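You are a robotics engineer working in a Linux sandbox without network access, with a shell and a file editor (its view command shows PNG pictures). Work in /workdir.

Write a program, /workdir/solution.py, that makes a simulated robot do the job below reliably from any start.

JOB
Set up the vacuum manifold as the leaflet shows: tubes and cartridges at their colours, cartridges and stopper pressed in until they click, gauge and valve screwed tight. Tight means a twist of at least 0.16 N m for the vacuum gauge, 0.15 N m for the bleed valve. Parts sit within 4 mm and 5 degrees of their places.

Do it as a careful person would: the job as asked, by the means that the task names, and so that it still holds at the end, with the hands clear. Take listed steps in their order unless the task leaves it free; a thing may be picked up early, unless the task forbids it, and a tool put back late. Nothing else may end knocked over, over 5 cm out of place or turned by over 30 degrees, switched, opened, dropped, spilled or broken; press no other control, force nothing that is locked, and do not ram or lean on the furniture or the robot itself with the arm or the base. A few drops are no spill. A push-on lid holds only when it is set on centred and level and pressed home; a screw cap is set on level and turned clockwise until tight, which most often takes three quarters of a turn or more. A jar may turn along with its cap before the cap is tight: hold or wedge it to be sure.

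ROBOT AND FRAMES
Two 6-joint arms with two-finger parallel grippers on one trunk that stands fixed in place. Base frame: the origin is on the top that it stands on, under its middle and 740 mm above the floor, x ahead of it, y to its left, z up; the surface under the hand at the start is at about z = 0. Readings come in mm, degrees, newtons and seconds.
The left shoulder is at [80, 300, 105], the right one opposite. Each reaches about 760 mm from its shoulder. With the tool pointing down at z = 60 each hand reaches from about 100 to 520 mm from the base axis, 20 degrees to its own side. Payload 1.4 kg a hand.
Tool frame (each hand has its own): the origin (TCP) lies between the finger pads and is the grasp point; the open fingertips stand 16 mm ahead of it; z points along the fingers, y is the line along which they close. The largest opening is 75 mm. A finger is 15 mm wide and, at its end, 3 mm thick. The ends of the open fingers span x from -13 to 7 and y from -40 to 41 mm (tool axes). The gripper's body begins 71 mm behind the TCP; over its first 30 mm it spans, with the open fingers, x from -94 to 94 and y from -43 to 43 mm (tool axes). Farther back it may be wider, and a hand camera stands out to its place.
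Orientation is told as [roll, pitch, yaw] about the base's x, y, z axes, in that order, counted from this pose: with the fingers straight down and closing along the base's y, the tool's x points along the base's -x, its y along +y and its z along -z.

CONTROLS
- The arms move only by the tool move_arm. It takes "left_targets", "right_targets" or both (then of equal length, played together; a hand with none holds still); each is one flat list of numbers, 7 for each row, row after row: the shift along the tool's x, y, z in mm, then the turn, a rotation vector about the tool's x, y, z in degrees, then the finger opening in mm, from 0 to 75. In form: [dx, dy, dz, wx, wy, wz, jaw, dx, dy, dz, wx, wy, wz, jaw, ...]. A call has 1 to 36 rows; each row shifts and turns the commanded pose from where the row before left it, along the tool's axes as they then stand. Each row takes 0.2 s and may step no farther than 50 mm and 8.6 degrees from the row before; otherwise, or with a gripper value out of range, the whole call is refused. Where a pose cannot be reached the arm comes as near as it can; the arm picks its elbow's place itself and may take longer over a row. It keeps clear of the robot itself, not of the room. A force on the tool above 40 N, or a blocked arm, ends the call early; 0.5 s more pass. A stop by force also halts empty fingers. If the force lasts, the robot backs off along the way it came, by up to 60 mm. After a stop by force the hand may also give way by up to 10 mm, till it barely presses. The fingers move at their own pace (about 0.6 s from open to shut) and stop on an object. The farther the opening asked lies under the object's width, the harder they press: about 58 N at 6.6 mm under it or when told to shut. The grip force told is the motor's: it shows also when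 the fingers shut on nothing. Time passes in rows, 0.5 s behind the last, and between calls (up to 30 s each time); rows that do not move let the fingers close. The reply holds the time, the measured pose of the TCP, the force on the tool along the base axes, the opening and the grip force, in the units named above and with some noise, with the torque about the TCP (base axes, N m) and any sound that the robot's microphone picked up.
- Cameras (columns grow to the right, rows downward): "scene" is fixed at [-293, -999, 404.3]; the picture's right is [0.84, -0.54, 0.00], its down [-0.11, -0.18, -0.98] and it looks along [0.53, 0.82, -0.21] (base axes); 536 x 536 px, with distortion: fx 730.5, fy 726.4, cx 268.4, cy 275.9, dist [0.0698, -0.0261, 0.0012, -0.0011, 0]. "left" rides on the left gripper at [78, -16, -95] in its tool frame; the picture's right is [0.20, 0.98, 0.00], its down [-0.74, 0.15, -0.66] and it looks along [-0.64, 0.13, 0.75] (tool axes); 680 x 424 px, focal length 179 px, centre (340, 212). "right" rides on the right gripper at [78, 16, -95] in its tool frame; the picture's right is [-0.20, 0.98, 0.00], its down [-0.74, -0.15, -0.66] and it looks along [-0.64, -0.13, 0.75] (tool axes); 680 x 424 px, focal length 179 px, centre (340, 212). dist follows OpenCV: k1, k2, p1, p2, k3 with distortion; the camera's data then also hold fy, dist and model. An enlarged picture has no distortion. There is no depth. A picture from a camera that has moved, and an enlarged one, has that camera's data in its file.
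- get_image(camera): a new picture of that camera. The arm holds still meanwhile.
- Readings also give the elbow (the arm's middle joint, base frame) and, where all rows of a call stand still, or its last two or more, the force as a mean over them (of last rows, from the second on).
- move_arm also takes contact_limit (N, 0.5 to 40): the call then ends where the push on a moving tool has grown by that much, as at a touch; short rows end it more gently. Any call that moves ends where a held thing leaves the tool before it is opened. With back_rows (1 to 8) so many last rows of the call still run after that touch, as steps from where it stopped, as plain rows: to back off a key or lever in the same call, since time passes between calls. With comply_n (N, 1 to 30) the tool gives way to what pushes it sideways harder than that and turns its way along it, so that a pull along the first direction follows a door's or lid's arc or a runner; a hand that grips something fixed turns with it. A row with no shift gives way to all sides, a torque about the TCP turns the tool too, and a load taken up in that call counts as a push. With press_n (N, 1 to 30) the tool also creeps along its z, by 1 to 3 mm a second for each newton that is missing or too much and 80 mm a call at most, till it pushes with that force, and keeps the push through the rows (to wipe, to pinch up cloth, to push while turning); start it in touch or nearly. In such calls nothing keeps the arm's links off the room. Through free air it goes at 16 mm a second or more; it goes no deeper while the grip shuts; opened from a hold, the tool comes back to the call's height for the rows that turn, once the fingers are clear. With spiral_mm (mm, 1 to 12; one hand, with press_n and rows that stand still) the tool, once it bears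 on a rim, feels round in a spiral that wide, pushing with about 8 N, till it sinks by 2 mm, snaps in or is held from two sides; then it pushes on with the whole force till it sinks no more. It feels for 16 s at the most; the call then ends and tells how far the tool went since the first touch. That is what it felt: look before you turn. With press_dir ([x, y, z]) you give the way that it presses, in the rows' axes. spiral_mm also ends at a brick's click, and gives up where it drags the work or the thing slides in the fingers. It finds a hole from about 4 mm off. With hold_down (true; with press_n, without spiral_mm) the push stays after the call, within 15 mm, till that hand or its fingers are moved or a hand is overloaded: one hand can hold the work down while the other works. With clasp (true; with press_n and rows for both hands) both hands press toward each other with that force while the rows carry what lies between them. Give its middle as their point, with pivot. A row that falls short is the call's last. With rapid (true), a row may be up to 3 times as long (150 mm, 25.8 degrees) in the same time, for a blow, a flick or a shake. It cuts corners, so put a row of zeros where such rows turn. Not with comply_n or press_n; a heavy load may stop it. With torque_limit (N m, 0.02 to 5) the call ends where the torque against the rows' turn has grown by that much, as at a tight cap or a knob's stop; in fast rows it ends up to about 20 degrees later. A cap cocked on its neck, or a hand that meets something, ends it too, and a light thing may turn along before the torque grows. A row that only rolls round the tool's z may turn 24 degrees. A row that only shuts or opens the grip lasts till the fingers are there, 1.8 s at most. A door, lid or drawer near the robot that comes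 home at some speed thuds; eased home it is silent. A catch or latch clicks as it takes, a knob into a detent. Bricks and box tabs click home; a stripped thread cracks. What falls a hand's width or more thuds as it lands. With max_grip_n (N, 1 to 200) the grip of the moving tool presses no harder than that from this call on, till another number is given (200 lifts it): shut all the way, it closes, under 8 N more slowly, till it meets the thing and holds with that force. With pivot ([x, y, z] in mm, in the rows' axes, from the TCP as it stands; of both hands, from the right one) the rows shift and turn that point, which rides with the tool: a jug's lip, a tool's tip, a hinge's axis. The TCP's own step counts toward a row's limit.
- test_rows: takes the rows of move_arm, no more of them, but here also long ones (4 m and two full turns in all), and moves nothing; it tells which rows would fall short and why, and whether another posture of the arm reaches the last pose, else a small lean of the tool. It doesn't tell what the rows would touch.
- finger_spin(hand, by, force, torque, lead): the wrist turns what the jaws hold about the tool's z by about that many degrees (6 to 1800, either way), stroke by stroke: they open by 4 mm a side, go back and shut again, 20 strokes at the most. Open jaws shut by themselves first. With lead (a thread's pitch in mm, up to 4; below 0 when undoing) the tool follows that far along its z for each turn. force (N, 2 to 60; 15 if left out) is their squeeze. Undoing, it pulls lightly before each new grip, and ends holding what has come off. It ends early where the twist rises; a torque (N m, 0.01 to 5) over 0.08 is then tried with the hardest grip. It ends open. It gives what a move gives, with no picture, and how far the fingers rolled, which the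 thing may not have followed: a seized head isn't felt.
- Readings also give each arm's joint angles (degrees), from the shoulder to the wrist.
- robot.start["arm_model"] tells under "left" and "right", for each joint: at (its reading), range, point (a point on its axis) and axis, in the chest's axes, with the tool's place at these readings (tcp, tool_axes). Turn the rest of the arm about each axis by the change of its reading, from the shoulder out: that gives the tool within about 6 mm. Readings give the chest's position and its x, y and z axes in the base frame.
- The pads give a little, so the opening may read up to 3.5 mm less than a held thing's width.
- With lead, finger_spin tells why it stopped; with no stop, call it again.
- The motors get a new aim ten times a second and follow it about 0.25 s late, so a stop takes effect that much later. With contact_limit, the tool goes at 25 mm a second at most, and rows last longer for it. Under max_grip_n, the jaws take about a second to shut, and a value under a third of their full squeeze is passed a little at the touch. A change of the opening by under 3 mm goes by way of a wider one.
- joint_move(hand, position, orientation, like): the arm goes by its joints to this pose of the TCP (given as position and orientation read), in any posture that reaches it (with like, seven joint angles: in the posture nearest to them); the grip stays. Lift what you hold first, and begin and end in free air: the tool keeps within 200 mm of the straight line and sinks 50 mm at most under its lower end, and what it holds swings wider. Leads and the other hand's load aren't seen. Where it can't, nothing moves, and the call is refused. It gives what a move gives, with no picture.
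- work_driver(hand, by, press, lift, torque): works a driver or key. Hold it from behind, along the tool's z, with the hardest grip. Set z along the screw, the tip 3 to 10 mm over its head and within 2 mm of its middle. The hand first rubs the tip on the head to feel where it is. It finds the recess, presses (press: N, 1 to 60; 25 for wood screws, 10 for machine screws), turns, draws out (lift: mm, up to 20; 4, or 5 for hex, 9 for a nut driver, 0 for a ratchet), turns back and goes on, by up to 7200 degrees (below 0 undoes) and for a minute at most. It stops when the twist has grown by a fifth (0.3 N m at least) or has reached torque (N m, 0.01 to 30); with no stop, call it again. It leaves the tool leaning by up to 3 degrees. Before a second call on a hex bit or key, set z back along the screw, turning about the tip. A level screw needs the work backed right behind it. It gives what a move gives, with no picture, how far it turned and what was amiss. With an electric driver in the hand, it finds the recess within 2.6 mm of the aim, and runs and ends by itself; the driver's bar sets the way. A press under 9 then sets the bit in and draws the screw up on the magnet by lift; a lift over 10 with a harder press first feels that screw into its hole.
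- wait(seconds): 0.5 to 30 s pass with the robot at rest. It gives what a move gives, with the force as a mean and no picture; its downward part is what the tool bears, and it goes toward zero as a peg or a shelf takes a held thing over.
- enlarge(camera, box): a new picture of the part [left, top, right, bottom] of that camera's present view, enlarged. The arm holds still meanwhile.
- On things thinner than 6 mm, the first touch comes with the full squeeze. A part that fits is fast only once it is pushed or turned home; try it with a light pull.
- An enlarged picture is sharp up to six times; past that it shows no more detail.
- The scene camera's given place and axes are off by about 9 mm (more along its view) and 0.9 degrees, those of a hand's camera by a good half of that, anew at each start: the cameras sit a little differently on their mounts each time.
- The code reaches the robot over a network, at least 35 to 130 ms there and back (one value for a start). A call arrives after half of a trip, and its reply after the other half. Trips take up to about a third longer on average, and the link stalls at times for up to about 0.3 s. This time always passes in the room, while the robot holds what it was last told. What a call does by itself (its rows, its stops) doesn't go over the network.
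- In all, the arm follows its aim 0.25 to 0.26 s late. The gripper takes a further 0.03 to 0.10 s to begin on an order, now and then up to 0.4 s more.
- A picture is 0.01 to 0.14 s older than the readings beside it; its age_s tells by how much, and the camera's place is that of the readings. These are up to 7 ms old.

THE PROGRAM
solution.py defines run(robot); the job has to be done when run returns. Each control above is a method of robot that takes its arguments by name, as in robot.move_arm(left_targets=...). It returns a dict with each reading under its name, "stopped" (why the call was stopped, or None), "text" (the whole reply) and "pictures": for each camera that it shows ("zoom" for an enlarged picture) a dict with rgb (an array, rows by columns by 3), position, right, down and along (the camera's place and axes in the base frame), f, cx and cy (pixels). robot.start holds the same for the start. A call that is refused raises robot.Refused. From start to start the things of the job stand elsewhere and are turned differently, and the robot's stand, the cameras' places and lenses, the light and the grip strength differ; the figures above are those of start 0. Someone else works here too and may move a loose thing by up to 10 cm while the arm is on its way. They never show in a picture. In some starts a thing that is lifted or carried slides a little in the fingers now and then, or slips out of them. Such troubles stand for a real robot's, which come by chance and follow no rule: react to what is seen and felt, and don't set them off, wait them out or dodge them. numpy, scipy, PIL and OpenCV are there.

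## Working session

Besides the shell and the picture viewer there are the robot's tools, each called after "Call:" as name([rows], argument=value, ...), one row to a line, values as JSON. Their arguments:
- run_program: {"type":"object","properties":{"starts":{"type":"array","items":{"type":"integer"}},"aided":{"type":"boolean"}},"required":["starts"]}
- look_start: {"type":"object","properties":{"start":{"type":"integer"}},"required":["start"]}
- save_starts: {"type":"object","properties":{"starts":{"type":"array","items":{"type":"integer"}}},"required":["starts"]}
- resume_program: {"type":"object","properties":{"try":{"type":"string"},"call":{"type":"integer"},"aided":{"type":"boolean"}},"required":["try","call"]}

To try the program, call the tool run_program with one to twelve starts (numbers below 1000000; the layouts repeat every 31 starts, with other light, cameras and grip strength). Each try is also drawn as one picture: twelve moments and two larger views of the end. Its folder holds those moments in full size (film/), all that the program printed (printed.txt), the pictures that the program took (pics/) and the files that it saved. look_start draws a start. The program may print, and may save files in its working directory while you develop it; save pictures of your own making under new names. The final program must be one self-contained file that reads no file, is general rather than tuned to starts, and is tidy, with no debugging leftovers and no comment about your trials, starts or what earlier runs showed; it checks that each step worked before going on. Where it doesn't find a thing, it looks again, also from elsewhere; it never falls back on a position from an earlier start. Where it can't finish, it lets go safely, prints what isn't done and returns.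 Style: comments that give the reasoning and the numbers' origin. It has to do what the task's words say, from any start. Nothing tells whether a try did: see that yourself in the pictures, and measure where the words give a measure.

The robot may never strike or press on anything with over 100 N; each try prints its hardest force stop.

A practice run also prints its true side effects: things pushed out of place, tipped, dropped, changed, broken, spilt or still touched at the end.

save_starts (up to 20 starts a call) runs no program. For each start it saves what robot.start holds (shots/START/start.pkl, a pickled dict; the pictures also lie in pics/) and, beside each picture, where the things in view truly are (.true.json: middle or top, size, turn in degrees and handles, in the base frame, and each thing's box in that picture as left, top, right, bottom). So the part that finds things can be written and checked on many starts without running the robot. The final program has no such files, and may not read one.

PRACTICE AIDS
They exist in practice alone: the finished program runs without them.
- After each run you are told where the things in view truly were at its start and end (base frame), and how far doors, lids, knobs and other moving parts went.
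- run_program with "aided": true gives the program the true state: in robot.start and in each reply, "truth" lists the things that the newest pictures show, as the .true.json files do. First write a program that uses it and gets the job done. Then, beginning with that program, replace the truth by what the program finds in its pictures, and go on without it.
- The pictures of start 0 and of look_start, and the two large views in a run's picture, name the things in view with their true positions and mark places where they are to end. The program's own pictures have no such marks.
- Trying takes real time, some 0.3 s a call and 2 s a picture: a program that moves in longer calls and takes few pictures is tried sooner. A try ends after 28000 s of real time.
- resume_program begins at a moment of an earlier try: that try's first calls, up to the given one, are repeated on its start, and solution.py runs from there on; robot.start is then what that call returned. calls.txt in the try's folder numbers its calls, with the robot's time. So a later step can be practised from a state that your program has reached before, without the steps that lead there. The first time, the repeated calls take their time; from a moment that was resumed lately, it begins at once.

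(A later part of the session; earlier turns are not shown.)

```bash
cd /workdir; cat src/h_plan.py; cat src/y_dev.py src/z_dev.py
```

```text
# ---------------------------------------------------------------------------------------------
# Choosing grips, and places to set a thing down where no single grip serves both ends

STANDOFF = 40.0  # the fingers come and go along their own axis from so far
LIFT = 14.0  # a thing is lifted so far clear of where it rested
ANY_SPIN = np.arange(0, 360, 10)


class Grip:
    """A way to hold a thing: its pose in the tool frame.

    The fingers close on the point at; slant is the angle between them and the thing's downward
    axis, positive with its tip on the camera's side. The point lies ahead of the TCP by ahead or,
    for a thing that lies on the table, so that the fingertips pass its axis by bite.
    """

    def __init__(self, at, width, slant, cost, spin=0, ahead=None, bite=None, gap=4.5):
        if bite is not None:
            sine, cosine = abs(math.sin(math.radians(slant))), abs(math.cos(math.radians(slant)))
            ahead = (16 * sine + 6 * cosine - bite) / sine
        self.point, self.lying = vec(1, 0, ahead), bite is not None
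        self.pose = slide(self.point) @ turn(Y, slant + 180) @ turn(Z, spin) @ slide(-vec(*at))
        self.width, self.opening, self.slant, self.cost = width, min(75.0, width + 2 * gap), slant, cost
        self.tool, self.way = inv(self.pose), Z  # the tool as the thing has it, and along what the fingers come and go

    def at(self, pose):
        """The same grip with the thing at a measured pose."""
        grip = copy.copy(self)
        grip.pose = pose
        return grip


class Grab(Grip):
    """A makeshift hold on a thing in a tight spot, only good for taking it to an open place.

    The fingers straddle it at any angle; as they close, they turn it into line with the pads.
    """

    def __init__(self, rest, tool, centre, opening, way, endwise):
        super().__init__((0, 0, 0), 0, 0, 0, ahead=12)
        self.opening, self.way, self.tool = opening, way, inv(rest) @ tool
        axis = rest[:3, 2]
        swing = EYE if endwise else turn(Z, wrap(2 * (heading(tool[:3, 1]) + 90 - heading(axis))) / 2, centre)
        self.pose = inv(tool) @ slide(0, 0, -1) @ swing @ rest


def grips_for(kind):
    """Steep grips cost least, since with them the camera looks down on the work."""
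    def standing(z, width, slants, ahead=6, cost=0.0, spin=0):
        return [Grip((0, 0, z), width, a, cost + abs(a) / 40, spin, ahead) for a in slants]

    def lying(z, width, height):
        return [Grip((0, 0, z), width, a, 1.0, bite=min(height - 1.8, 10))
                for a in (62, 68, 75, 83, 92, 103, 115, 127, 138, -42, -50, -60, -70, -80, -92, -105, -117)]

    steep = np.arange(-30, 53, 7.5)
    if kind == "rack":
        return [Grip((0, 14, 90), 17.3, a, abs(a) / 40, spin, ahead=4, gap=8)
                for a in (-15, 0, 10, 20, 30, 40, 50) for spin in range(0, 360, 15)]
    if kind == "lid":  # across its fin or, less firmly, by the fin's ends
        return [Grip((0, 15, 31 + 2 * (a > 53)), 50.6 if spin % 180 else 13, a, abs(a) / 40 + (spin % 180 > 0), spin,
                     ahead=11 if a > 53 else 6, gap=9) for a in (*steep, 56, 58, 60) for spin in (0, 90, 180, 270)]
    if kind == "tube":
        return standing(90, 15.8, steep, 8) + lying(84, 15.8, 8)
    if kind == "cartridge":  # by its flange, or by the barrel with the fingers clear of the flange
        return standing(75, 20.8, steep, 8) + lying(38, 15.5, 8.5)
    if kind == "stopcock":  # by the ends of its cross barrel
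        return standing(33, 22, steep, 8) + lying(30, 22, 6.5)
    if kind == "stopper":
        return standing(32, 14.8, steep, 8) + lying(30, 14.8, 7.4)
    if kind == "valve":
        return standing(34, 25.8, steep) + lying(33.5, 25.8, 12.9)
    return standing(42, 42, steep) + lying(42, 42, 21) + standing(42, 42, range(128, 233, 13), 9, -3)


GRIPS = {kind: grips_for(kind) for kind in ("rack", "lid", "tube", "cartridge", "stopcock", "stopper", "valve", "gauge")}
# To turn a standing stopcock: by the ends of its cross barrel, or across its body.
TWIST_GRIPS = [Grip((0, 0, z), width, a, abs(a) / 40, spin + half, ahead=8) for z, width, spin in ((33, 22, 0), (38, 13, 90))
               for half in (0, 180) for a in (-15, 0, 10, 20, 30, 40, 50)]


class Place:
    """Where a thing rests or could rest: in a seat, so deep. It may as well be spun about its axis by any of spins."""

    def __init__(self, pose, seat=None, depth=0.0, spins=(0,), cost=0.0, final=False):
        self.pose, self.seat, self.depth, self.spins = pose, seat, depth, np.array(spins)
        self.cost, self.final = cost, final

    def poses(self):
        return self.pose @ turn(Z, self.spins)


def resting(thing, pose, seat=None, depth=0.0, cost=0.0):
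    """The place with the spins that make no difference to a grip. A stopcock rolls into line between the pads."""
    spins = {"rack": (0,), "lid": (0,), "stopcock": (0, 180)}.get(thing.kind, ANY_SPIN)
    if abs(pose[2, 2]) < 0.9:  # counted from straight above
        pose = pose @ turn(Z, heading(pose[2, :2]))
        spins = np.add.outer((0, 180), (0, -8, 8, -16, 16, -25, 25)).ravel() if abs(pose[2, 2]) < 0.3 else ANY_SPIN
    return Place(pose, seat, depth, spins, cost)


def stages(tools, depth, ways=Z):
    """The poses that the hand goes through at a place: at it, drawn back, lifted."""
    return np.stack([tools, tools @ slide(-STANDOFF * ways), slide(0, 0, depth + LIFT) @ tools,
                     tools @ slide(-STANDOFF / 2 * ways), slide(0, 0, (depth + LIFT) / 2) @ tools])


def rate(arm, thing, place, grips, careful=True):
    """Cost of each grip at a place, with each spin; infinite where the arm cannot take it."""
    tools = place.poses() @ inv(np.array([g.pose for g in grips]))[:, None]
    ways = np.broadcast_to(np.array([g.way for g in grips])[:, None], tools.shape[:2] + (3,))
    costs = np.full(tools.shape[:2], np.inf)
    allowed = (tools[..., 2, 2] < 0.1) & np.array([[place.seat is None or not isinstance(g, Grab)] for g in grips])
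    if allowed.any():
        spare = margin(inverse(arm.side, stages(tools[allowed], place.depth, ways[allowed])[:3 if careful else 1])).min(0)
        costs[allowed] = np.where(spare > 3, np.maximum(16 - spare, 0) / 8, np.inf) + 4 * tools[allowed][:, 2, 1] ** 2
    for opening in {g.opening for g in grips} if careful else ():
        some = np.isfinite(costs) & (vec(*[g.opening for g in grips]) == opening)[:, None]
        costs[some] += np.where(arm.lowest(tools[some], opening) > 0.3, 0, np.inf)
        some &= np.isfinite(costs)
        if some.any():
            gaps = arm.clearance(stages(tools[some], place.depth, ways[some]).reshape(-1, 4, 4), opening,
                                 ignore=(thing,), alone=True).reshape(5, -1).min(0)
            costs[some] += np.where(gaps > 1.2, np.maximum(8 - gaps, 0) ** 2 / 12, np.inf)
    # Held at a flat angle over a hole, a thing would have the camera below the hole's rim.
    slants = vec(*[g.slant for g in grips])
    flat = np.interp(slants, (-95, -62, 55, 62, 68, 75), (14, 0, 0, 3, 8, 25))
    extra = vec(*[g.cost / 2 for g in grips]) + flat * (place.seat is not None and place.seat.kind != "tank")
    if place.final and thing.kind in ("cartridge", "gauge", "valve"):  # the wrist gives way to a push from the side
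        extra += np.clip(abs(slants) - 38, 0, 30) / 4 + 5 * (vec(*[g.lying for g in grips]) > 0)
    if place.final and thing.kind in THREADS:  # long strokes save time
        extra += 24 / np.maximum(np.isfinite(costs).sum(1), 1) - 2
    return costs + place.cost + extra[:, None]


def rate_grabs(arm, thing, r):
    """Rates ways to get a slim thing between the fingers, each given by a column of eight numbers in -1..1.

    Returns their costs, above 25 where a limit is broken, and a function that makes the grab of a column.
    """
    rest, length, skin = resting(thing, thing.pose).pose, thing.model.length, shell(thing.model, 3)
    tools = turn(Z, 180 * r[0]) @ turn(X, 40 * r[1]) @ turn(Y, 66 * r[2]) @ TOOL_DOWN
    stations = length / 2 + (length / 2 - 3) * r[3]
    centres = put(rest, np.outer(stations, Z))
    tools[:, :3, 3] = centres - tools[:, :3, :3] @ (1, 0, 12)
    across = tools[:, :3, 1]
    down = unit(across * across[:, 2:] - Z)  # in the plane of the pads
    zs, backs, _ = np.array(FINGER[::-1], float).T

    def bites():
        """How far the fingertips reach down past the thing's axis."""
        return ((put(tools, [(7, 0, 16), (-5, 0, 16)]) - centres[:, None]) * down[:, None]).sum(-1).max(1)

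    tools = slide(down * (6.5 + 4 * r[4] - bites())[:, None]) @ tools
    for _ in range(2):  # as wide as what lies between the pads, as deep as the table allows
        x, y, z = np.moveaxis(put(inv(tools) @ rest, skin), -1, 0)
        inside = (z < 18) & (x < 9) & (x > np.interp(z, zs, backs) - 2)
        lo, hi = np.where(inside, y, 99).min(1), np.where(inside, y, -99).max(1)
        openings, aside = np.clip(2 * np.ceil((hi - lo) / 2 + 3 + 2 * r[5]), 4, 76), 3.5 * r[7] * abs(r[7])
        tools = tools @ slide(np.outer((lo + hi) / 2 + aside, Y))
        for opening in np.unique(openings):
            some = openings == opening
            rise = np.maximum(0.6 - arm.lowest(tools[some], opening), 0)
            tools[some] = slide(down[some] * (rise / down[some, 2])[:, None]) @ tools[some]
    # A fingertip that comes down on the thing's flank, by 2 mm at most, pushes it away from a wall.
    play = (openings - hi + lo) / 2 - abs(aside)
    # A thing slides into line if both pads meet its sides; it can also be taken by its two ends.
    skew = np.degrees(np.arcsin(np.minimum(abs(across @ rest[:3, 2]), 0.999)))
    short = (7 + 6 * np.sin(np.radians(skew))) / np.cos(np.radians(skew)) - np.minimum(stations, length - stations)
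    sidewise, endwise = (skew / 35) ** 2 + np.maximum(short, 0) / 3, 2 + ((90 - skew) / 10) ** 2
    costs = (np.minimum(sidewise, endwise) + np.maximum(4.5 - bites(), 0) ** 2 / 2 + 4 * across[:, 2] ** 2
             + np.maximum(4.5 - play, 0) ** 2 / 7)
    # Fingers that point along the thing could not lay it down.
    costs += np.maximum(np.degrees(np.arcsin(abs(tools[:, :3, 2] @ rest[:3, 2]) * 0.999)) - 40, 0) ** 2 / 60
    ways = unit(Z + np.clip(1 + 3 * r[6], 0, 3)[:, None] ** 2 * (down[:, None] @ tools[:, :3, :3])[:, 0])
    poses = stages(tools, 0, ways)
    spare = margin(inverse(arm.side, poses[:3])).min(0)
    costs += np.clip(12 - spare, 0, 12) / 6
    broken = np.maximum([(1.5 - spare) / 2, 2 - bites(), -2 - play, lo - hi, openings - 75], 0).sum(0)
    hopeful = (costs < 20) & (broken < 3)
    for opening in np.unique(openings[hopeful]):
        some = hopeful & (openings == opening)
        gaps = arm.clearance(poses[:, some].reshape(-1, 4, 4), opening, ignore=(thing,), alone=True).reshape(5, -1)
        costs[some] += (np.clip(7 - gaps, 0, 8) ** 2).mean(0) / 8
        broken[some] += np.maximum(vec(-0.5, 3, 2, 0, 0)[:, None] - gaps, 0).max(0)
    costs += 25 * (broken > 0) + 2 * broken + 100 * ~hopeful
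    return costs, lambda k: Grab(rest, tools[k], centres[k], openings[k], ways[k], endwise[k] < sidewise[k])


def grabs(arm, thing):
    """The best grabs, from random ones that are varied less and less: [(cost, grab)]."""
    r = arm.random.uniform(-1, 1, (8, 3000))
    for spread in (0.25, 0.15, 0.08, 0.04, 0):
        costs, make = rate_grabs(arm, thing, r)
        best = np.argsort(costs)[:20]
        if not spread or costs.min() > 125:
            return [(costs[k], make(k)) for k in best[::4] if costs[k] < 25]
        r = np.repeat(r[:, best], 20, 1)
        r += arm.random.normal(size=r.shape) * spread * vec(0.3, 1, 0.6, 1, 2, 2, 2, 2)[:, None] * (np.arange(400) % 20 > 0)
        r[1:] = np.clip(r[1:], -1, 1)


def arcs(arm, thing, pose, grips):
    """For each grip on a standing thing: its cost, and the least and the greatest angle to which it can turn it."""
    costs = rate(arm, thing, Place(pose, thing.seat, -LIFT, np.arange(-180, 181, 5)), grips)
    back, forth = (5 * np.cumprod(np.isfinite(half), 1).sum(1) - 5 for half in (costs[:, 36::-1], costs[:, 36:]))
    return list(zip(costs[:, 36], -back, forth))


def stopovers(thing, room, holes, random):
    """Free holes, and places on the bare table with room around them."""
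    places = [resting(thing, pose, seat, depth) for seat, pose, depth in holes if room.vacant(pose, thing)]
    rests = [EYE] if thing.kind in LANDMARKS else [slide(-thing.model.length / 2, 0, 0) @ thing.model.rests[0]]
    spots = np.c_[random.uniform((150, -450), (520, 850), (2500, 2)), np.zeros(2500)]
    spots[:800] = (thing.pose[:3, 3] + random.normal(size=(800, 3)) * 40) * (1, 1, 0)
    spots = spots[norm(np.maximum(abs(spots) - (60, 100, 0), 0), axis=1) > 110]  # close to the trunk the arms are cramped
    poses = slide(spots) @ turn(Z, random.uniform(0, 360, len(spots))) @ rests[0]
    points = shell(thing.model)
    points = points[put(rests[0], points)[:, 2] < 25][::2]
    world = (put(poses, points) * (1, 1, 0) + 9 * Z).reshape(-1, 3)
    gaps = room.distance(world, np.zeros(len(world)), (thing,), TRUNK + FEET, table=False).reshape(len(poses), -1).min(1)
    roomy = np.flatnonzero(gaps > (9 if thing.kind in LANDMARKS else 22))
    # A round part may roll once it is laid down, so a hole is better for it.
    return places + [resting(thing, poses[k], cost=1.5 + max(0, 20 - gaps[k]) / 10 + 3 * (thing.kind == "tube"))
                     for k in random.permutation(roomy)[:200]]


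def plan(arms, thing, goals, find_stopovers, tries=0):
    """The cheapest chain of carries to one of the goals, with so many tries to find a grab as a first one.

    Returns (cost, arm, grip, tool pose, next place).
    """
    places = [resting(thing, thing.pose, thing.seat, thing.depth)] + goals
    makeshifts = [sorted((g for _ in range(tries) for g in grabs(arm, thing)), key=lambda g: g[0])[:8] for arm in arms]
    options = [(arm, grip) for arm, found in zip(arms, makeshifts) for grip in GRIPS[thing.kind] + [g for _, g in found]]

    def rated(place, careful):
        return np.concatenate([rate(arm, thing, place, [g for a, g in options if a is arm], careful) for arm in arms])

    tables = [rated(place, True) for place in places]
    for k, (arm, grip) in enumerate(options):
        if isinstance(grip, Grab):
            tables[0][k] = 3 + next(cost for found in makeshifts for cost, grab in found if grab is grip)
        # What went wrong is better not done the same way again.
        tables[0][k] += 2.5 * sum(arm.side == side and grip.width == tried.width and abs(grip.slant - tried.slant) < 12
                                  for side, tried in thing.tried)
    costs, checked = np.array([t.min(1) for t in tables]), set(range(len(places)))
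    ends = slice(1, len(places))
    if (costs[0] + costs[ends]).min() > 6.5 and np.isfinite(costs[0]).any():
        places += find_stopovers()
        costs = np.array([*costs, *(rated(place, False).min(1) for place in places[len(costs):])])
    while True:
        # Backward from the goals: what the rest costs with each grip in hand, then from each place.
        rest, nexts = np.full(len(places), np.inf), []
        rest[ends] = 0
        for _ in range(3):
            onward = (costs + rest[:, None]).min(0)
            grip = (costs + onward).argmin(1)
            nexts.insert(0, (grip, (costs + rest[:, None]).argmin(0)[grip]))
            total = (costs + onward).min(1)
            rest = total + 3.0  # each further carry is a further chance to fail
            rest[ends] = 0
        if not np.isfinite(total[0]):
            return np.inf, None, None, None, None
        chain = [0]
        for _, place in nexts:
            if not 0 < chain[-1] < ends.stop:
                chain.append(place[chain[-1]])
        if set(chain) <= checked:
            break
        for k in set(chain) - checked:
            costs[k] = rated(places[k], True).min(1)
            checked.add(k)
    first = nexts[0][0][0]
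    arm, grip = options[first]
    tool = places[0].poses()[tables[0][first].argmin()] @ grip.tool
    say("plan", thing.name, round(total[0], 1), "hops", len(chain) - 1, arm.name, "slant", grip.slant, "w", grip.width, grip.opening, "first", round(costs[0][first], 1))  #dbg
    DEV["cost"] = total[0], costs[0][first], len(chain) - 1  #dbg
    return total[0], arm, grip, tool, places[chain[1]]
import pickle, time, os, sys
np.set_printoptions(precision=1, suppress=True, linewidth=200)
DEV = {"n": 0, "calls": 0, "t0": time.process_time(), "shots": [], "verbose": False}


def say(*a):
    with open("say.txt", "a") as f:
        print(f"[{DEV['calls']}]", *a, file=f)


def _log(self, shot, picture):
    DEV["n"] += 1
    shot.number = DEV["n"]
    os.makedirs("log", exist_ok=True)
    meta = {k: v for k, v in picture.items() if k != "rgb"}
    pickle.dump(dict(meta=meta, side=shot.side, q=shot.q, cam=shot.cam, gains=shot.gains, screens=shot.screens, eye=self.eye, tool=self.tool,
                     width=self.width, other=self.other.q, truth=DEV.get("truth"), png=cv2.imencode(".png", picture["rgb"])[1]), open(f"log/{shot.number:04d}.pkl", "wb"))


def _note(self, reply, options):
    DEV["last"] = reply
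    with open("moves.pkl", "ab") as f:
        pickle.dump(dict(call=DEV["calls"], side=self.side, command=self.command, read=self.read, q=self.q, force=self.force, torque=self.torque,
                         options=options, stopped=reply["stopped"], held=self.held and self.held.kind, width=self.width), f)
    if reply["stopped"] or DEV["verbose"] or "reach" in reply["text"] or "heard" in reply["text"]:
        keep = [l for l in reply["text"].split("\n") if not l.startswith(("left_", "right_", "chest", "time", "left joints", "right joints"))]
        e = log6(frame(np.eye(3), -self.command[:3, 3]) @ self.read @ inv(frame(self.command[:3, :3], np.zeros(3))))
        say(f"   [{reply['time']:.0f}s {self.name[0]} {' '.join(k[:5] + str(v) for k, v in options.items() if k != 'press_dir')}] F", self.force, "T", self.torque.round(2).tolist(), "e", e[:3], np.degrees(e[3:]), "w", self.width, " | ".join(keep)[:300])


def _show(self, name, model, shot, fit):
    im = np.ascontiguousarray(shot.rgb[..., ::-1])
    points, uv, normals = outline(model, shot, fit.pose)
    if len(points):
        e, g = snap(shot.layer(model.layer), uv, normals, 2)
        for p, a, b in zip(uv, e, g):
            cv2.circle(im, tuple((p * 16).round().astype(int).tolist()), 14, (0, 255, 0) if abs(a) < 1 and b > model.faint else (0, 0, 255), -1, cv2.LINE_AA, 4)
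    text = f"{shot.number} {name} g{fit.good:.2f} n{fit.count} p{getattr(fit, 'paint', 0):.2f}"
    cv2.putText(im, text, (4, 20), 0, .7, (0, 255, 255), 2)
    os.makedirs("fit", exist_ok=True)
    cv2.imwrite(f"fit/{shot.number:04d}_{''.join(c for c in name if c.isalnum())}.jpg", im)
    say("  fit", text, fit.pose[:3, 3])


Arm.log, Arm.note, Finder.show = _log, _note, _show


WALL = {}


class Counted:
    def __init__(self, robot):
        self.robot, self.start, self.Refused = robot, robot.start, robot.Refused

    def __getattr__(self, name):
        def call(**kw):
            DEV["calls"] += 1
            t = time.time()
            try:
                reply = getattr(self.robot, name)(**kw)
                DEV["truth"] = reply.get("truth")
                return reply
            finally:
                w = WALL.setdefault(name, [0, 0.0, 0])
                w[0] += 1; w[1] += time.time() - t; w[2] += len(kw.get("left_targets", kw.get("right_targets", []))) // 7
        return call


def dump(job, name, loud=True, light=False):
    robots = [a.robot for a in job.arms]
    keep = job.finder.overview
    clutter = job.room.clutter
    if light: job.finder.overview, job.room.clutter = [], None
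    for a in job.arms:
        a.robot = None
    for s in job.finder.overview:
        s.cache.clear()
    import copyreg, io
    class P(pickle.Pickler):
        def reducer_override(self, o):
            if type(o).__name__ in CLASSES and not isinstance(o, type):
                return (str, (type(o).__name__,), None) if False else (_blank, (type(o).__name__,), o.__dict__)
            return NotImplemented
        def persistent_id(self, o):
            return "blank" if o is _blank else MODELS.get(id(o))
    with open(f"{name}.pkl", "wb") as f:
        P(f).dump((job, DEV["calls"], DEV["n"]))
    for a, r in zip(job.arms, robots):
        a.robot = r
    job.finder.overview, job.room.clutter = keep, clutter
    say('CHECKPOINT', name)
    if loud: print(f"CHECKPOINT {name} call {DEV['calls']} cpu {time.process_time() - DEV['t0']:.0f}", {k: (v[0], round(v[1]), v[2]) for k, v in WALL.items()} if name == "end" else "")


def _blank(name):
    return object.__new__(globals()[name])


CLASSES = ("Job", "Arm", "Finder", "Room", "Thing", "Calibration", "Shot", "Fit", "Model", "Grip", "Grab", "Place")
MODELS = {**{id(m): f"L{k}" for k, m in LANDMARKS.items()}, **{id(m): f"P{k}" for k, (m, _) in PARTS.items()}}


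def load(path):
    table = {"blank": _blank, **{f"L{k}": m for k, m in LANDMARKS.items()}, **{f"P{k}": m for k, (m, _) in PARTS.items()}}
    class U(pickle.Unpickler):
        def persistent_load(self, key):
            return table[key]
    out = U(open(path, "rb")).load()
    job = out[0]
    if job.room.clutter is None: job.room.fill_clutter()
    job.__dict__.setdefault("goes", collections.Counter()); job.__dict__.setdefault("presses", collections.Counter())
    for a in job.arms:
        for k, v in dict(certainty=np.zeros((6, 6)), clicked=False, crowded=False, choice=None, closed=0, squeeze=0, grips=[]).items(): a.__dict__.setdefault(k, v)
    for s in job.finder.overview:
        s.__dict__.setdefault("known", False); s.__dict__.setdefault("pale", 1.0)
    for t in job.room.things:
        t.__dict__.setdefault("fresh", False); t.__dict__.setdefault("tried", [])
    return out
import resource, traceback


def resume(robot, path):
    job, DEV["calls"], DEV["n"] = load(path)
    for a in job.arms:
        a.robot = robot
    return job


def _skip(job, thing, trouble):
    if "no grip takes" in str(trouble) and len(thing.tried) > 1:
        print(DEV["calls"], "SKIP", trouble, thing.middle.round())
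        dump(job, f"skip{DEV['calls']}", False)
        if thing.kind in ("rack", "lid"):
            raise Trouble("skip")
        thing.done = True
        return True


def _mark(job, thing):
    if thing.done and not any(not t.done for k in STEPS if thing.kind in k for t in job.room.things if t.kind in k):
        dump(job, thing.kind if thing.kind in ("rack", "tube", "lid", "cartridge") else "screws" if thing.kind in THREADS else "cocks", False)
    elif not any(a.held for a in job.arms):
        dump(job, f"c{DEV['calls']}", False, light=True)


def _cap(job):
    troubles = open("say.txt", "a+"); troubles.seek(0); troubles = troubles.read().count("TROUBLE")
    if DEV["calls"] > CAP[0] or troubles > CAP[1]:
        raise Trouble(f"dev cap: {DEV['calls']} calls, {troubles} troubles")


def _contact(job, arm, pose):
    thing = arm.held
    if thing.kind in LANDMARKS: return
    seat = job.room.one("lid")
    shot = arm.zoom(np.vstack([put(thing.pose, corners((-14, -14, -4), (14, 14, 20)))]), 2)
    job.finder.screen(shot, thing, seat)
    job.finder.show("contact " + thing.name, thing.model, shot, refine(thing.model, [shot], thing.pose, thing.pose, sigmas(.01, .01, .01, .01, .01, .01), reaches=(2,)))
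    say("   contact at", thing.pose[:3, 3] - pose[:3, 3], "toward", unit(((arm.tool @ arm.eye)[:3, 3] - thing.pose[:3, 3]) * (1, 1, 0)).round(2).tolist(), "tilt", thing.pose[:2, 2] * 57.3)


CAP = 1800, 12
DEV.update(contact=_contact, skip=_skip, mark=_mark, cap=_cap)
exec(open("/workdir/dev/conf.py").read())


def run(robot):
    robot = Counted(robot)
    job = None
    try:
        if RESUME:
            job = resume(robot, RESUME)
        else:
            job = Job(robot)
            job.prepare()
            dump(job, "found")
        if not SURVEY:
            job.assemble()
    except (Trouble, robot.Refused) as trouble:
        print("stopped:", trouble)
    except Exception:
        traceback.print_exc(file=sys.stdout)
    dump(job, "end")
    if not SURVEY:
        job.withdraw()
        print("not done:", job.undone(), "rss", resource.getrusage(0).ru_maxrss // 1000)
```

```bash
cd /workdir; cat src/g_find.py | head -430
```

```text
# ---------------------------------------------------------------------------------------------
# Finding things

LANDMARKS = {"lid": lid_model(), "rack": rack_model(), "stand": stand_model(), "block": block_model(),
             "tank": tank_model()}
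# What the job needs besides: (kind, colour) -> model, count.
PARTS = {**{("tube", c): (tube_model(c), 1) for c in COLOURS},
         **{("cartridge", c): (cartridge_model(c), 1) for c in COLOURS},
         ("gauge", None): (gauge_model(), 1), ("valve", None): (valve_model(), 1),
         ("stopcock", None): (stopcock_model(), 5), ("stopper", None): (stopper_model(), 1)}
# Postures from which a hand looks over the table: drawn in and high, the wrist turned to one side
# or the other so that the camera looks down. Those turned farthest toward a wall come last.
LOOKOUTS = {1: [(-17, -25, 86, 82, 58, 104), (6, -17, 76, 79, 152, -102), (41, -30, 107, 83, 141, -106),
                (30, -20, 92, 82, 54, 95), (-45, -36, 95, 82, 57, 106), (-30, -22, 92, 81, 140, -104),
                (-75, -25, 102, 80, 56, 104)],
            -1: [(-3, -10, 89, 82, 51, 80), (20, -26, 100, 82, 141, -104), (46, -29, 115, 82, 131, -108),
                 (30, -20, 92, 82, 54, 95), (-25, -22, 92, 81, 140, -104), (-56, -23, 96, 83, 56, 107)]}
TOPS = {"block": BLOCK_TOP, "stand": STAND_TOP, "lid": LID_TOP, "rack": RACK_TOP}
TILES = [(0, 0, 360, 224), (320, 0, 680, 224), (0, 200, 360, 424), (320, 200, 680, 424)]


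def bounds(model, pose):
    points = np.vstack(model.pieces)
    return put(pose, corners(points.min(0), points.max(0)))


def poses_from_marks(model, shot, z=0.0):
    """Upright poses at the height z at which most of the model's row of marks meets patches of their paint."""
    spots = np.array([spot for spot, _ in model.marks], float)
    paints = [[paint] if paint else COLOURS for _, paint in model.marks]
    patches = {}
    for paint in {p for options in paints for p in options}:
        uv, area = shot.blobs(paint, 3)
        points = shot.on_plane(uv, z + spots[0, 2])
        size = area * (put(inv(shot.cam), points)[:, 2] / shot.f) ** 2
        keep = (size < (70 if paint == "black" else 700)) & (norm(points - shot.cam[:3, 3], axis=1) < 900)
        patches[paint] = points[keep & ~shot.sample(shot.robot, uv)][:80]
    found = [np.vstack([patches[p] for p in options]) for options in paints]
    poses = []
    for i, j in itertools.permutations(range(len(spots)), 2):
        span = spots[j, 0] - spots[i, 0]
        if span > 60:
            ratio = norm(found[j] - found[i][:, None], axis=2) / span
            for a, b in np.argwhere(abs(ratio - 1) < 0.09):
                a, b = found[i][a], found[j][b]
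                pose = slide((a + b) / 2) @ turn(Z, heading(b - a)) @ slide(-(spots[i] + spots[j]) / 2)
                misses = vec(*[norm(f - p, axis=1).min(initial=99) for f, p in zip(found, put(pose, spots))])
                if (misses < 9).sum() >= 4:
                    poses.append((np.minimum(misses, 12).sum(), pose))
    distinct = []
    for _, pose in sorted(poses, key=lambda p: p[0]):
        if all(max(distance(pose, other)) > 15 for other in distinct):
            distinct.append(pose)
    return distinct[:4]


def fit_landmark(model, shot, pose, slack):
    """Fit of a large thing that may be slack mm from where it is expected."""
    scale = shot.f / norm(pose[:3, 3] - shot.cam[:3, 3])
    spread = sigmas(12, 12, 12, 2, 2, 3)
    starts = [pose]
    if slack > 3:
        towards = unit(shot.cam[:3, 3] - pose[:3, 3])
        guesses = [slide(towards * d * slack) @ pose @ turn(Z, a) for d in (0, -0.6, 0.6) for a in (0, -2.5, 2.5)]
        starts = [p for _, p in sorted((shifted(model, shot, g, slack * scale, 3) for g in guesses),
                                       key=lambda t: -t[0])[:3]]
    fit = max((refine(model, [shot], start, start, spread) for start in starts), key=lambda f: f.good)
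    if model.contour and fit.count:  # a faint contour is about three times less sure than a sharp edge
        fit.information = fit.information / 9
    return fit


def rest_axes(model, pose):
    """Frame at a lying part's middle, with x along it and z up."""
    middle, axis = put(pose, (0, 0, model.length / 2)), pose[:3, 2]
    return slide(middle) @ turn(Z, heading(axis) if abs(axis[2]) < 0.9 else 0)


def scale_at(shot, pose):
    """Pixels to the mm."""
    return shot.f / max(put(inv(shot.cam), pose[:3, 3])[2], 50)


def spun(model, rest, place_at, count):
    """A part at rest, turned all round its patch; place_at tells where that is if it is at a given height."""
    spot = put(rest, (0, 0, model.patch[1]))
    yaws = np.linspace(0, 360, max(1, round(count * norm(rest[:2, 2]))), endpoint=False)
    return slide(place_at(spot[2])) @ turn(Z, yaws) @ slide(-spot) @ rest


def ranged(model, first, second, pose):
    """(score, pose) after the shift along the first picture's sight line that best suits the second."""
    score, moved = shifted(model, second, pose, 12 * scale_at(second, pose), 3)
    ray, other = (unit(pose[:3, 3] - shot.cam[:3, 3]) for shot in (first, second))
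    across = ray - (ray @ other) * other
    return score, slide(ray * ((moved - pose)[:3, 3] @ across) / (across @ across + 0.01)) @ pose


def paints_shown(model, shot, pose):
    return float(paint_score(model, shot, pose)) if model.paints else 0.65  # a middling share


def fit_part(model, shot, guesses, slack, loose=1.0, seated=False):
    """Best fit among the guesses of a slim part at rest, with the share of its paints that show."""
    tries = sorted((shifted(model, shot, g, slack * scale_at(shot, g)) + (g,) for g in guesses), key=lambda t: -t[0])
    fits = []
    for _, start, guess in tries[:3]:
        middle, eye = put(start, (0, 0, model.length / 2)), shot.cam[:3, 3]
        rise = put(guess, (0, 0, model.length / 2))[2] - middle[2]
        standing = abs(guess[2, 2]) > 0.9
        if not standing or eye[2] - middle[2] > 0.6 * norm(eye - middle):  # back to its height, along the sight line
            start = slide((eye - middle) * rise / (eye - middle)[2]) @ start
        spread = sigmas(5, 5, 0.7 * loose, 0.7, 0.7, 10) if standing else sigmas(5, 5, 0.7 * loose, 5, 0.7 * loose, 8)
        prior, axes = start, rest_axes(model, start)
        if seated:  # its hole fixes it better than one picture does
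            prior, axes, spread = guess, slide(guess[:3, 3]), sigmas(0.5, 0.5, 1, 0.6, 0.6, 10)
        fit = refine(model, [shot], start, prior, spread, axes, (10, 8, 6, 4, 3, 2, 2))
        fit.paint = paints_shown(model, shot, fit.pose)
        fits.append(fit)
    return max(fits, key=lambda f: f.good + 0.5 * f.paint)


def lever_evidence(model, shot, pose):
    """Above zero if a stopcock's lever shows where this pose has it, below if it should show and does not."""
    spots = put(pose, LEVER)
    seen = shot.sees(spots) & ~hidden(LEVER, put(inv(pose), shot.cam[:3, 3]), model.solids[:5], -0.5)
    return (shot.sample(shot.mask("orange"), shot.project(spots)) - 0.35)[seen].sum()


def convincing(fit, seated=False, expected=False):
    """Less is asked of a fit in a hole, where it had little freedom to meet edges by chance, and of one where
    the thing was known to be: there its paints may be in the shade."""
    good = fit.good + 0.12 * seated
    if expected:
        return fit.count > 30 and good > 0.55 and good + 0.5 * fit.paint > 0.8
    return fit.count > 30 and good > 0.55 and fit.paint > 0.5 - 0.3 * (good > 0.85) and good + 0.5 * fit.paint > 1.03


class Finder:
    """Keeps the room's things up to date from the hands' pictures."""

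    def __init__(self, arms, room, calibration):
        self.arms, self.room, self.calibration = arms, room, calibration
        self.overview = []  # the wide pictures that the map is made from

    # Large things

    def register(self, thing, z):
        thing.landmark = self.calibration.landmark(thing.pose, z)
        thing.pose = self.calibration.places[thing.landmark]

    def recalibrate(self, shots=()):
        """Solves anew. Whatever stands in a landmark moves along with it."""
        errors = self.calibration.solve()
        for thing in self.room.things:
            if thing.landmark is not None:
                self.relocate(thing, self.calibration.places[thing.landmark])
        for shot in shots:
            shot.cam = self.calibration.camera(shot.side, shot.q, shot.read)
        return errors

    def relocate(self, thing, pose):
        motion, thing.pose = pose @ inv(thing.pose), pose
        for other in self.room.things:
            if other.seat is thing and other.landmark is None:
                self.relocate(other, motion @ other.pose)

    def screen(self, shot, *subjects):
        """Lets all things but the subjects hide what is behind them in a picture."""
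        back, middle = inv(shot.cam), vec(0, 0, 0)
        for thing in self.room.things:
            uv = shot.project(bounds(thing.model, thing.pose))
            if thing not in subjects and (uv.max(0) > 0).all() and (uv.min(0) < shot.size).all():
                shot.screens += [planes @ inv(back @ thing.pose) for planes in thing.model.solids
                                 if (planes @ (*put(inv(back @ thing.pose), middle), 1)).max() > 2]
        return shot

    def in_view(self, arm, points):
        """The share of the points that the hand's camera has in view, past its own fingers."""
        uv, ahead = arm.pixels(points)
        screens = [hull(piece) for piece in hand_pieces(arm.width)]
        return (ahead & (uv > 0).all(1) & (uv < (680, 424)).all(1)
                & ~hidden(put(inv(arm.tool), points), arm.eye[:3, 3], screens, -1.0)).mean()

    def sight(self, arm, thing, slack):
        """Fits a large thing in a new picture. Returns the picture and the fit, or None."""
        if (arm.tool @ arm.eye)[2, 3] < thing.pose[2, 3] + TOPS.get(thing.kind, 0) + 25:  # its top is seen edge-on
            return None
        shot = self.screen(arm.zoom(bounds(thing.model, thing.pose), slack + 4), thing)
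        fit = fit_landmark(thing.model, shot, thing.pose, slack)
        self.show(thing.name, thing.model, shot, fit)  #dbg
        # Locked on to the wrong hole of a row, a fit reaches 0.5. A glimpse of one end has to fit all but fully.
        if fit.count > 0.25 * sum(map(len, thing.model.points)):
            return (shot, fit) if fit.good > (0.6 if thing.kind in ("stand", "tank") else 0.68) else None
        return (shot, fit) if fit.count > 70 and fit.good > 0.85 and slack <= 6 else None

    def acquaint(self, things, reach=700):
        """Lets each arm see the large things within its reach from two sides.

        Only things that both have seen tie the arms together; untied, they disagree by up to 4 cm.
        """
        for arm in self.arms:
            near = [t for t in things if t.landmark is not None and norm(t.pose[:3, 3] - arm_base(arm.side)) < reach]
            for thing in sorted(near, key=lambda t: norm(t.pose[:3, 3] - arm_base(arm.side))):
                def views():
                    return [put(thing.pose, inv(seen)[:3, 3]) for side, _, _, number, seen, _ in self.calibration.sightings
                            if side == arm.side and number == thing.landmark]

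                before = views()
                with contextlib.suppress(Trouble):
                    while len(views()) < 2 and len(before) < 3:
                        arm.other.stand_aside()
                        self.look_at(arm, put(thing.pose, np.vstack(thing.model.points)[::16]), 260, before)
                        before.append((arm.tool @ arm.eye)[:3, 3])
                        seen = self.sight(arm, thing, 12 if views() or thing.kind == "tank" else 45)
                        if seen:
                            self.calibration.add(seen[0], thing.landmark, seen[1])
                            say("   tie", arm.name, thing.name, seen[1].pose[:3, 3] - thing.pose[:3, 3], self.recalibrate()[-1].round(1))  #dbg
                            self.recalibrate()

    def spot_landmarks(self, arm, shots):
        """Measures the known large things in view, and seeks by their marks those that are missing or moved."""
        for kind, model in LANDMARKS.items():
            thing, seen = self.room.one(kind), None
            if thing is not None:
                if (norm(thing.pose[:2, 3] - arm.tool[:2, 3]) > 560
                        or self.in_view(arm, put(thing.pose, np.vstack(model.points)[::9])) < 0.55):
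                    continue
                sightings = sum(s[0] == arm.side for s in self.calibration.sightings)
                seen = self.sight(arm, thing, 28 if sightings < 3 else 14)
            if not seen and kind != "tank" and (thing is None or thing.seat is None):
                thing = thing or Thing(kind, model, EYE)
                seen = self.sight_by_marks(arm, thing, shots)
                if seen:
                    self.room.things += [thing] * (thing not in self.room.things)
                    self.register(thing, 0.0)
            if seen and thing.landmark is not None:
                self.calibration.add(seen[0], thing.landmark, seen[1])
                self.recalibrate(shots)

    def sight_by_marks(self, arm, thing, shots):
        """Takes a large thing to where its marks show on the table, if a closer picture bears that out."""
        before = thing.pose
        rough = [fit_landmark(thing.model, shot, pose, 10) for shot in shots for pose in poses_from_marks(thing.model, shot)]
        for fit in sorted((f for f in rough if f.good > 0.6), key=lambda f: -f.good)[:2]:
            self.relocate(thing, levelled(fit.pose, fit.pose[2, 3]))
            seen = self.sight(arm, thing, 12)
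            if seen and seen[1].pose[2, 2] > 0.99 and abs(seen[1].pose[2, 3]) < 28:
                self.relocate(thing, levelled(seen[1].pose, 0))
                return seen
        self.relocate(thing, before)
        return None

    def tank_guesses(self, shots):
        """Places where the pictures agree on a rectangle of faint edges at the height of the tank's rim."""
        step = 2.5
        grid = np.stack(np.meshgrid(np.arange(100, 620, step), np.arange(-500, 900, step), [TANK_TOP],
                                    indexing="ij"), -1)[:, :, 0]
        points = grid.reshape(-1, 3)
        total, views = np.zeros((2, len(points))), np.zeros(len(points))
        known = [put(t.pose, p) for t in self.room.things for p in t.model.pieces]
        for shot in shots:
            uv = shot.project(points)
            seen = np.flatnonzero(shot.inside(uv, 3) & (put(inv(shot.cam), points)[:, 2] > 20)
                                  & (norm(points - shot.cam[:3, 3], axis=1) < 2.4 * (shot.cam[2, 3] - TANK_TOP)))
            seen = seen[~shot.sample(shot.robot | silhouette(shot, known, 3), uv[seen])]
            maps, (u, v) = shot.edge_maps("rgb", 1, 0.022), np.rint(uv[seen]).astype(int).T
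            for k, axis in enumerate((X, Y)):
                along = shot.project(points[seen] + axis) - uv[seen]
                direction = np.rint(np.arctan2(-along[:, 0], along[:, 1]) * 8 / np.pi).astype(int) % 8
                total[k, seen] += maps[direction, v, u]
            views[seen] += 1
            shot.cache.clear()
        evidence = (total / (views + 1)).reshape((2,) + grid.shape[:2]).astype("f")
        # The table shows through the tank.
        floor = self.room.floor[tuple(np.rint((grid[..., :2] - GRID[0, 0]) / CELL).astype(int).T)].T
        floor = cv2.blur(floor.astype("f"), (80, 32)) > 0.6
        guesses = []
        for yaw in range(-114, -65, 2):
            score = 0
            for k, (a, b) in enumerate((((111, 0, 0), (0, 40, 0)), ((0, 51, 0), (100, 0, 0)))):
                for s in (1, -1):
                    spots = put(turn(Z, yaw), s * vec(*a) + np.linspace(-1, 1, 30)[:, None] * b)
                    kernel = np.zeros((101, 101), "f")
                    np.add.at(kernel, tuple((np.rint(spots[:, :2] / step).astype(int) + 50).T), 1 / 30)
                    score = score + np.sqrt(np.maximum(cv2.filter2D(evidence[k], -1, kernel,
                                                                    borderType=cv2.BORDER_CONSTANT), 0))
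            guesses.append(((score * floor).max(), upright(*points[(score * floor).argmax(), :2], 0, yaw)))
        return [pose for _, pose in sorted(guesses, key=lambda g: -g[0])]

    def find_tank(self):
        model, tried = LANDMARKS["tank"], []
        for guess in self.tank_guesses(self.overview):
            if len(tried) == 3 or any(distance(guess, other)[0] < 15 for other in tried):
                continue
            tried.append(guess)
            arm, shots = min(self.arms, key=lambda a: abs(guess[1, 3] - arm_base(a.side)[1])), []
            for _ in range(3):
                with contextlib.suppress(Trouble):
                    self.look_at(arm, put(guess, np.vstack(model.points)[::16]), 300, [s.cam[:3, 3] for s in shots])
                    shots.append(self.screen(arm.zoom(bounds(model, guess), 10)))
                    self.spot_landmarks(arm, [])
            if len(shots) < 2:
                continue
            self.recalibrate(shots)
            fit = refine(model, shots, guess, guess, sigmas(6, 6, 0.5, 0.1, 0.1, 3), reaches=(12, 9, 6, 4, 3, 2, 2))
            fits = [fit_landmark(model, shot, fit.pose, 0) for shot in shots]
            for shot, single in zip(shots, fits):  #dbg
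                self.show("tank", model, shot, single)  #dbg
            if np.median([f.good for f in fits]) > 0.65:
                tank = Thing("tank", model, fit.pose)
                self.room.things.append(tank)
                self.register(tank, 0.0)
                for shot, single in zip(shots, fits):
                    self.calibration.add(shot, tank.landmark, single)
                self.recalibrate()
                return

    # Looking around

    def look_at(self, arm, points, reach, avoid=(), along=-Z):
        """Takes the camera to about reach mm from the points, with them in view, away from earlier places."""
        middle = points.mean(0)
        r = arm.random.uniform(-1, 1, (6, 4000))
        rays = unit(np.c_[r[0], r[1], -0.45 - 0.6 * abs(r[2])])
        aims = unit(np.c_[1.0 * r[3], -0.68 + 0.33 * r[4], np.ones(4000)])  # above the fingers in the picture
        spins = Rotation.from_rotvec(rays * np.pi * r[5, :, None]) * Rotation.from_rotvec(
            unit(np.cross(aims, rays)) * np.radians(angle_between(aims, rays))[:, None])
        ranges = reach * arm.random.uniform(0.8, 2.2, 4000)
        cameras = frame(spins.as_matrix(), middle - rays * ranges[:, None])
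        q = inverse(arm.side, cameras @ inv(arm.eye))
        score = -ranges / reach - angle_between(rays, along) / 35 - norm((q - arm.q) * JOINT_REACH, axis=1) / 2000
        for place in avoid:
            score += np.minimum(angle_between(place - middle, -rays), 35) / 25
        tools, order = cameras @ inv(arm.eye), np.flatnonzero(margin(q) > 6)
        order = order[arm.lowest(tools[order], arm.width, arm.load) > OVERHEAD + 12]
        order = order[np.argsort(-score[order])][:150]
        if len(order):
            order = order[arm.clearance(tools[order], arm.width, arm.load) > ROOMY + 5]
        screens = [hull(put(inv(arm.eye), piece)) for piece in hand_pieces(arm.width)]
        solids = [planes @ inv(t.pose) for t in self.room.things if t.landmark is not None for planes in t.model.solids]
        for k in order[:40]:
            local = put(inv(cameras[k]), points)
            seen = (abs(local[:, :2]) < local[:, 2:] * (1.8, 1.12)).all(1) & ~hidden(local, np.zeros(3), screens, -3.0)
            score[k] += 5 * (seen & ~hidden(points, cameras[k, :3, 3], solids, 2.0)).mean()
        for k in sorted(order[:40], key=lambda k: -score[k])[:3]:
            try:
                return arm.travel(q[k])
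            except Trouble:
                continue
        raise Trouble("no place to look from")

    def scan(self, arm):
        """Takes a wide picture for the map, and enlarged ones of where it shows the table. Returns these."""
        wide = arm.picture()
        wide.robot = arm.robot_mask(wide)
        bare = wide.mask("table") & ~wide.robot
        shots = [arm.picture(box) for box in TILES if bare[box[1]:box[3], box[0]:box[2]].mean() > 0.06]
        for shot in shots:
            shot.robot = arm.robot_mask(shot)
        self.spot_landmarks(arm, [wide] + shots)
        self.overview = self.overview[:13] + (self.overview[13:] + [wide])[-10:]
        for shot in [wide] + shots:
            shot.cache.clear()
        return shots

    def survey(self):
        """Looks over the table from the lookouts. Returns the enlarged pictures."""
        tiles = []
        for number in range(max(map(len, LOOKOUTS.values()))):
            for arm in self.arms:
                for q in np.array(LOOKOUTS[arm.side][number:number + 1], float):
                    if arm.clearance(forward(arm.side, q[None]), 0)[0] > ROOMY:
                        with contextlib.suppress(Trouble):
                            arm.jaw = 0.0
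                            arm.travel(q)
                            tiles += self.scan(arm)
            if number >= 1 and self.calibration.sightings:
                self.recalibrate(self.overview + tiles)
                self.room.chart(self.overview)
        return tiles

    def sweep(self):
        """Looks down on one part of the table after the other, from new sides. Returns the enlarged pictures."""
        tiles = []
        for y, x in itertools.product((600, 350, 100, -150, -400), (200, 450)):
            arm, points = self.nearest_arm(vec(x, y, 0)), (x, y, 0) + corners((-110, -110, 0), (110, 110, 1))
            if self.room.open_at(vec(x, y, 0)) or abs(y) < 500:
                with contextlib.suppress(Trouble):
                    arm.jaw = 0.0
                    self.look_at(arm, points, 300, [s.cam[:3, 3] for s in self.overview[13:]][-2:])
                    tiles += self.scan(arm)
        return tiles

    # Small things

    def missing(self):
        return [key for key, (_, count) in PARTS.items() if len(self.room.of_kind(*key)) < count]

    def holes(self, kind):
        """Where parts of a kind can stand before they are used: (fixture, pose, depth)."""
        stand, block = self.room.one("stand"), self.room.one("block")
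        if kind in ("tube", "cartridge"):
            return [(stand, stand.pose @ slide(x, 24 if kind == "tube" else -24, STAND_FLOOR), STAND_TOP - STAND_FLOOR)
                    for x in STAND_HOLES] if stand else []
        if block is None:
            return []
        if kind in POCKETS:
            return [(block, block.pose @ slide(*POCKETS[kind], BLOCK_TOP - 10), 10.0)]
        return [(block, block.pose @ slide(x, y, BLOCK_TOP - 19), 19.0) for (x, y, _), _ in block.model.marks]

    def sockets(self, kind, colour):
        """Where a part belongs: (fixture, pose, depth)."""
        fixture = self.room.one("rack" if kind == "tube" else "lid")
        if fixture is None:
            return []
        x = PORTS[COLOURS.index(colour)] if colour else None
        if kind == "tube":
            holes = [((x, PORT_Y, RACK_FLOOR), TANK_TOP - IN_TANK["rack"] - RACK_FLOOR - 8)]
        elif kind in THREADS:
            holes = [((*THREADS[kind], LID_TOP - 10), 10.0)]
        elif kind == "cartridge":
            holes = [((x, PORT_Y, LID_TOP - 19 + SOCKET), 8.0)]
        else:
            holes = [((x, PORT_Y, LID_TOP - 19), 19.0) for x in (PORTS[5:] if kind == "stopper" else PORTS[:5])]
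        return [(fixture, fixture.pose @ slide(*tip), depth) for tip, depth in holes]

    def tops(self):
        """The flat tops that a part could lie on, from the highest down: (thing, height)."""
        return sorted(((t, t.pose[2, 3] + top) for kind, top in TOPS.items() for t in self.room.of_kind(kind)),
```

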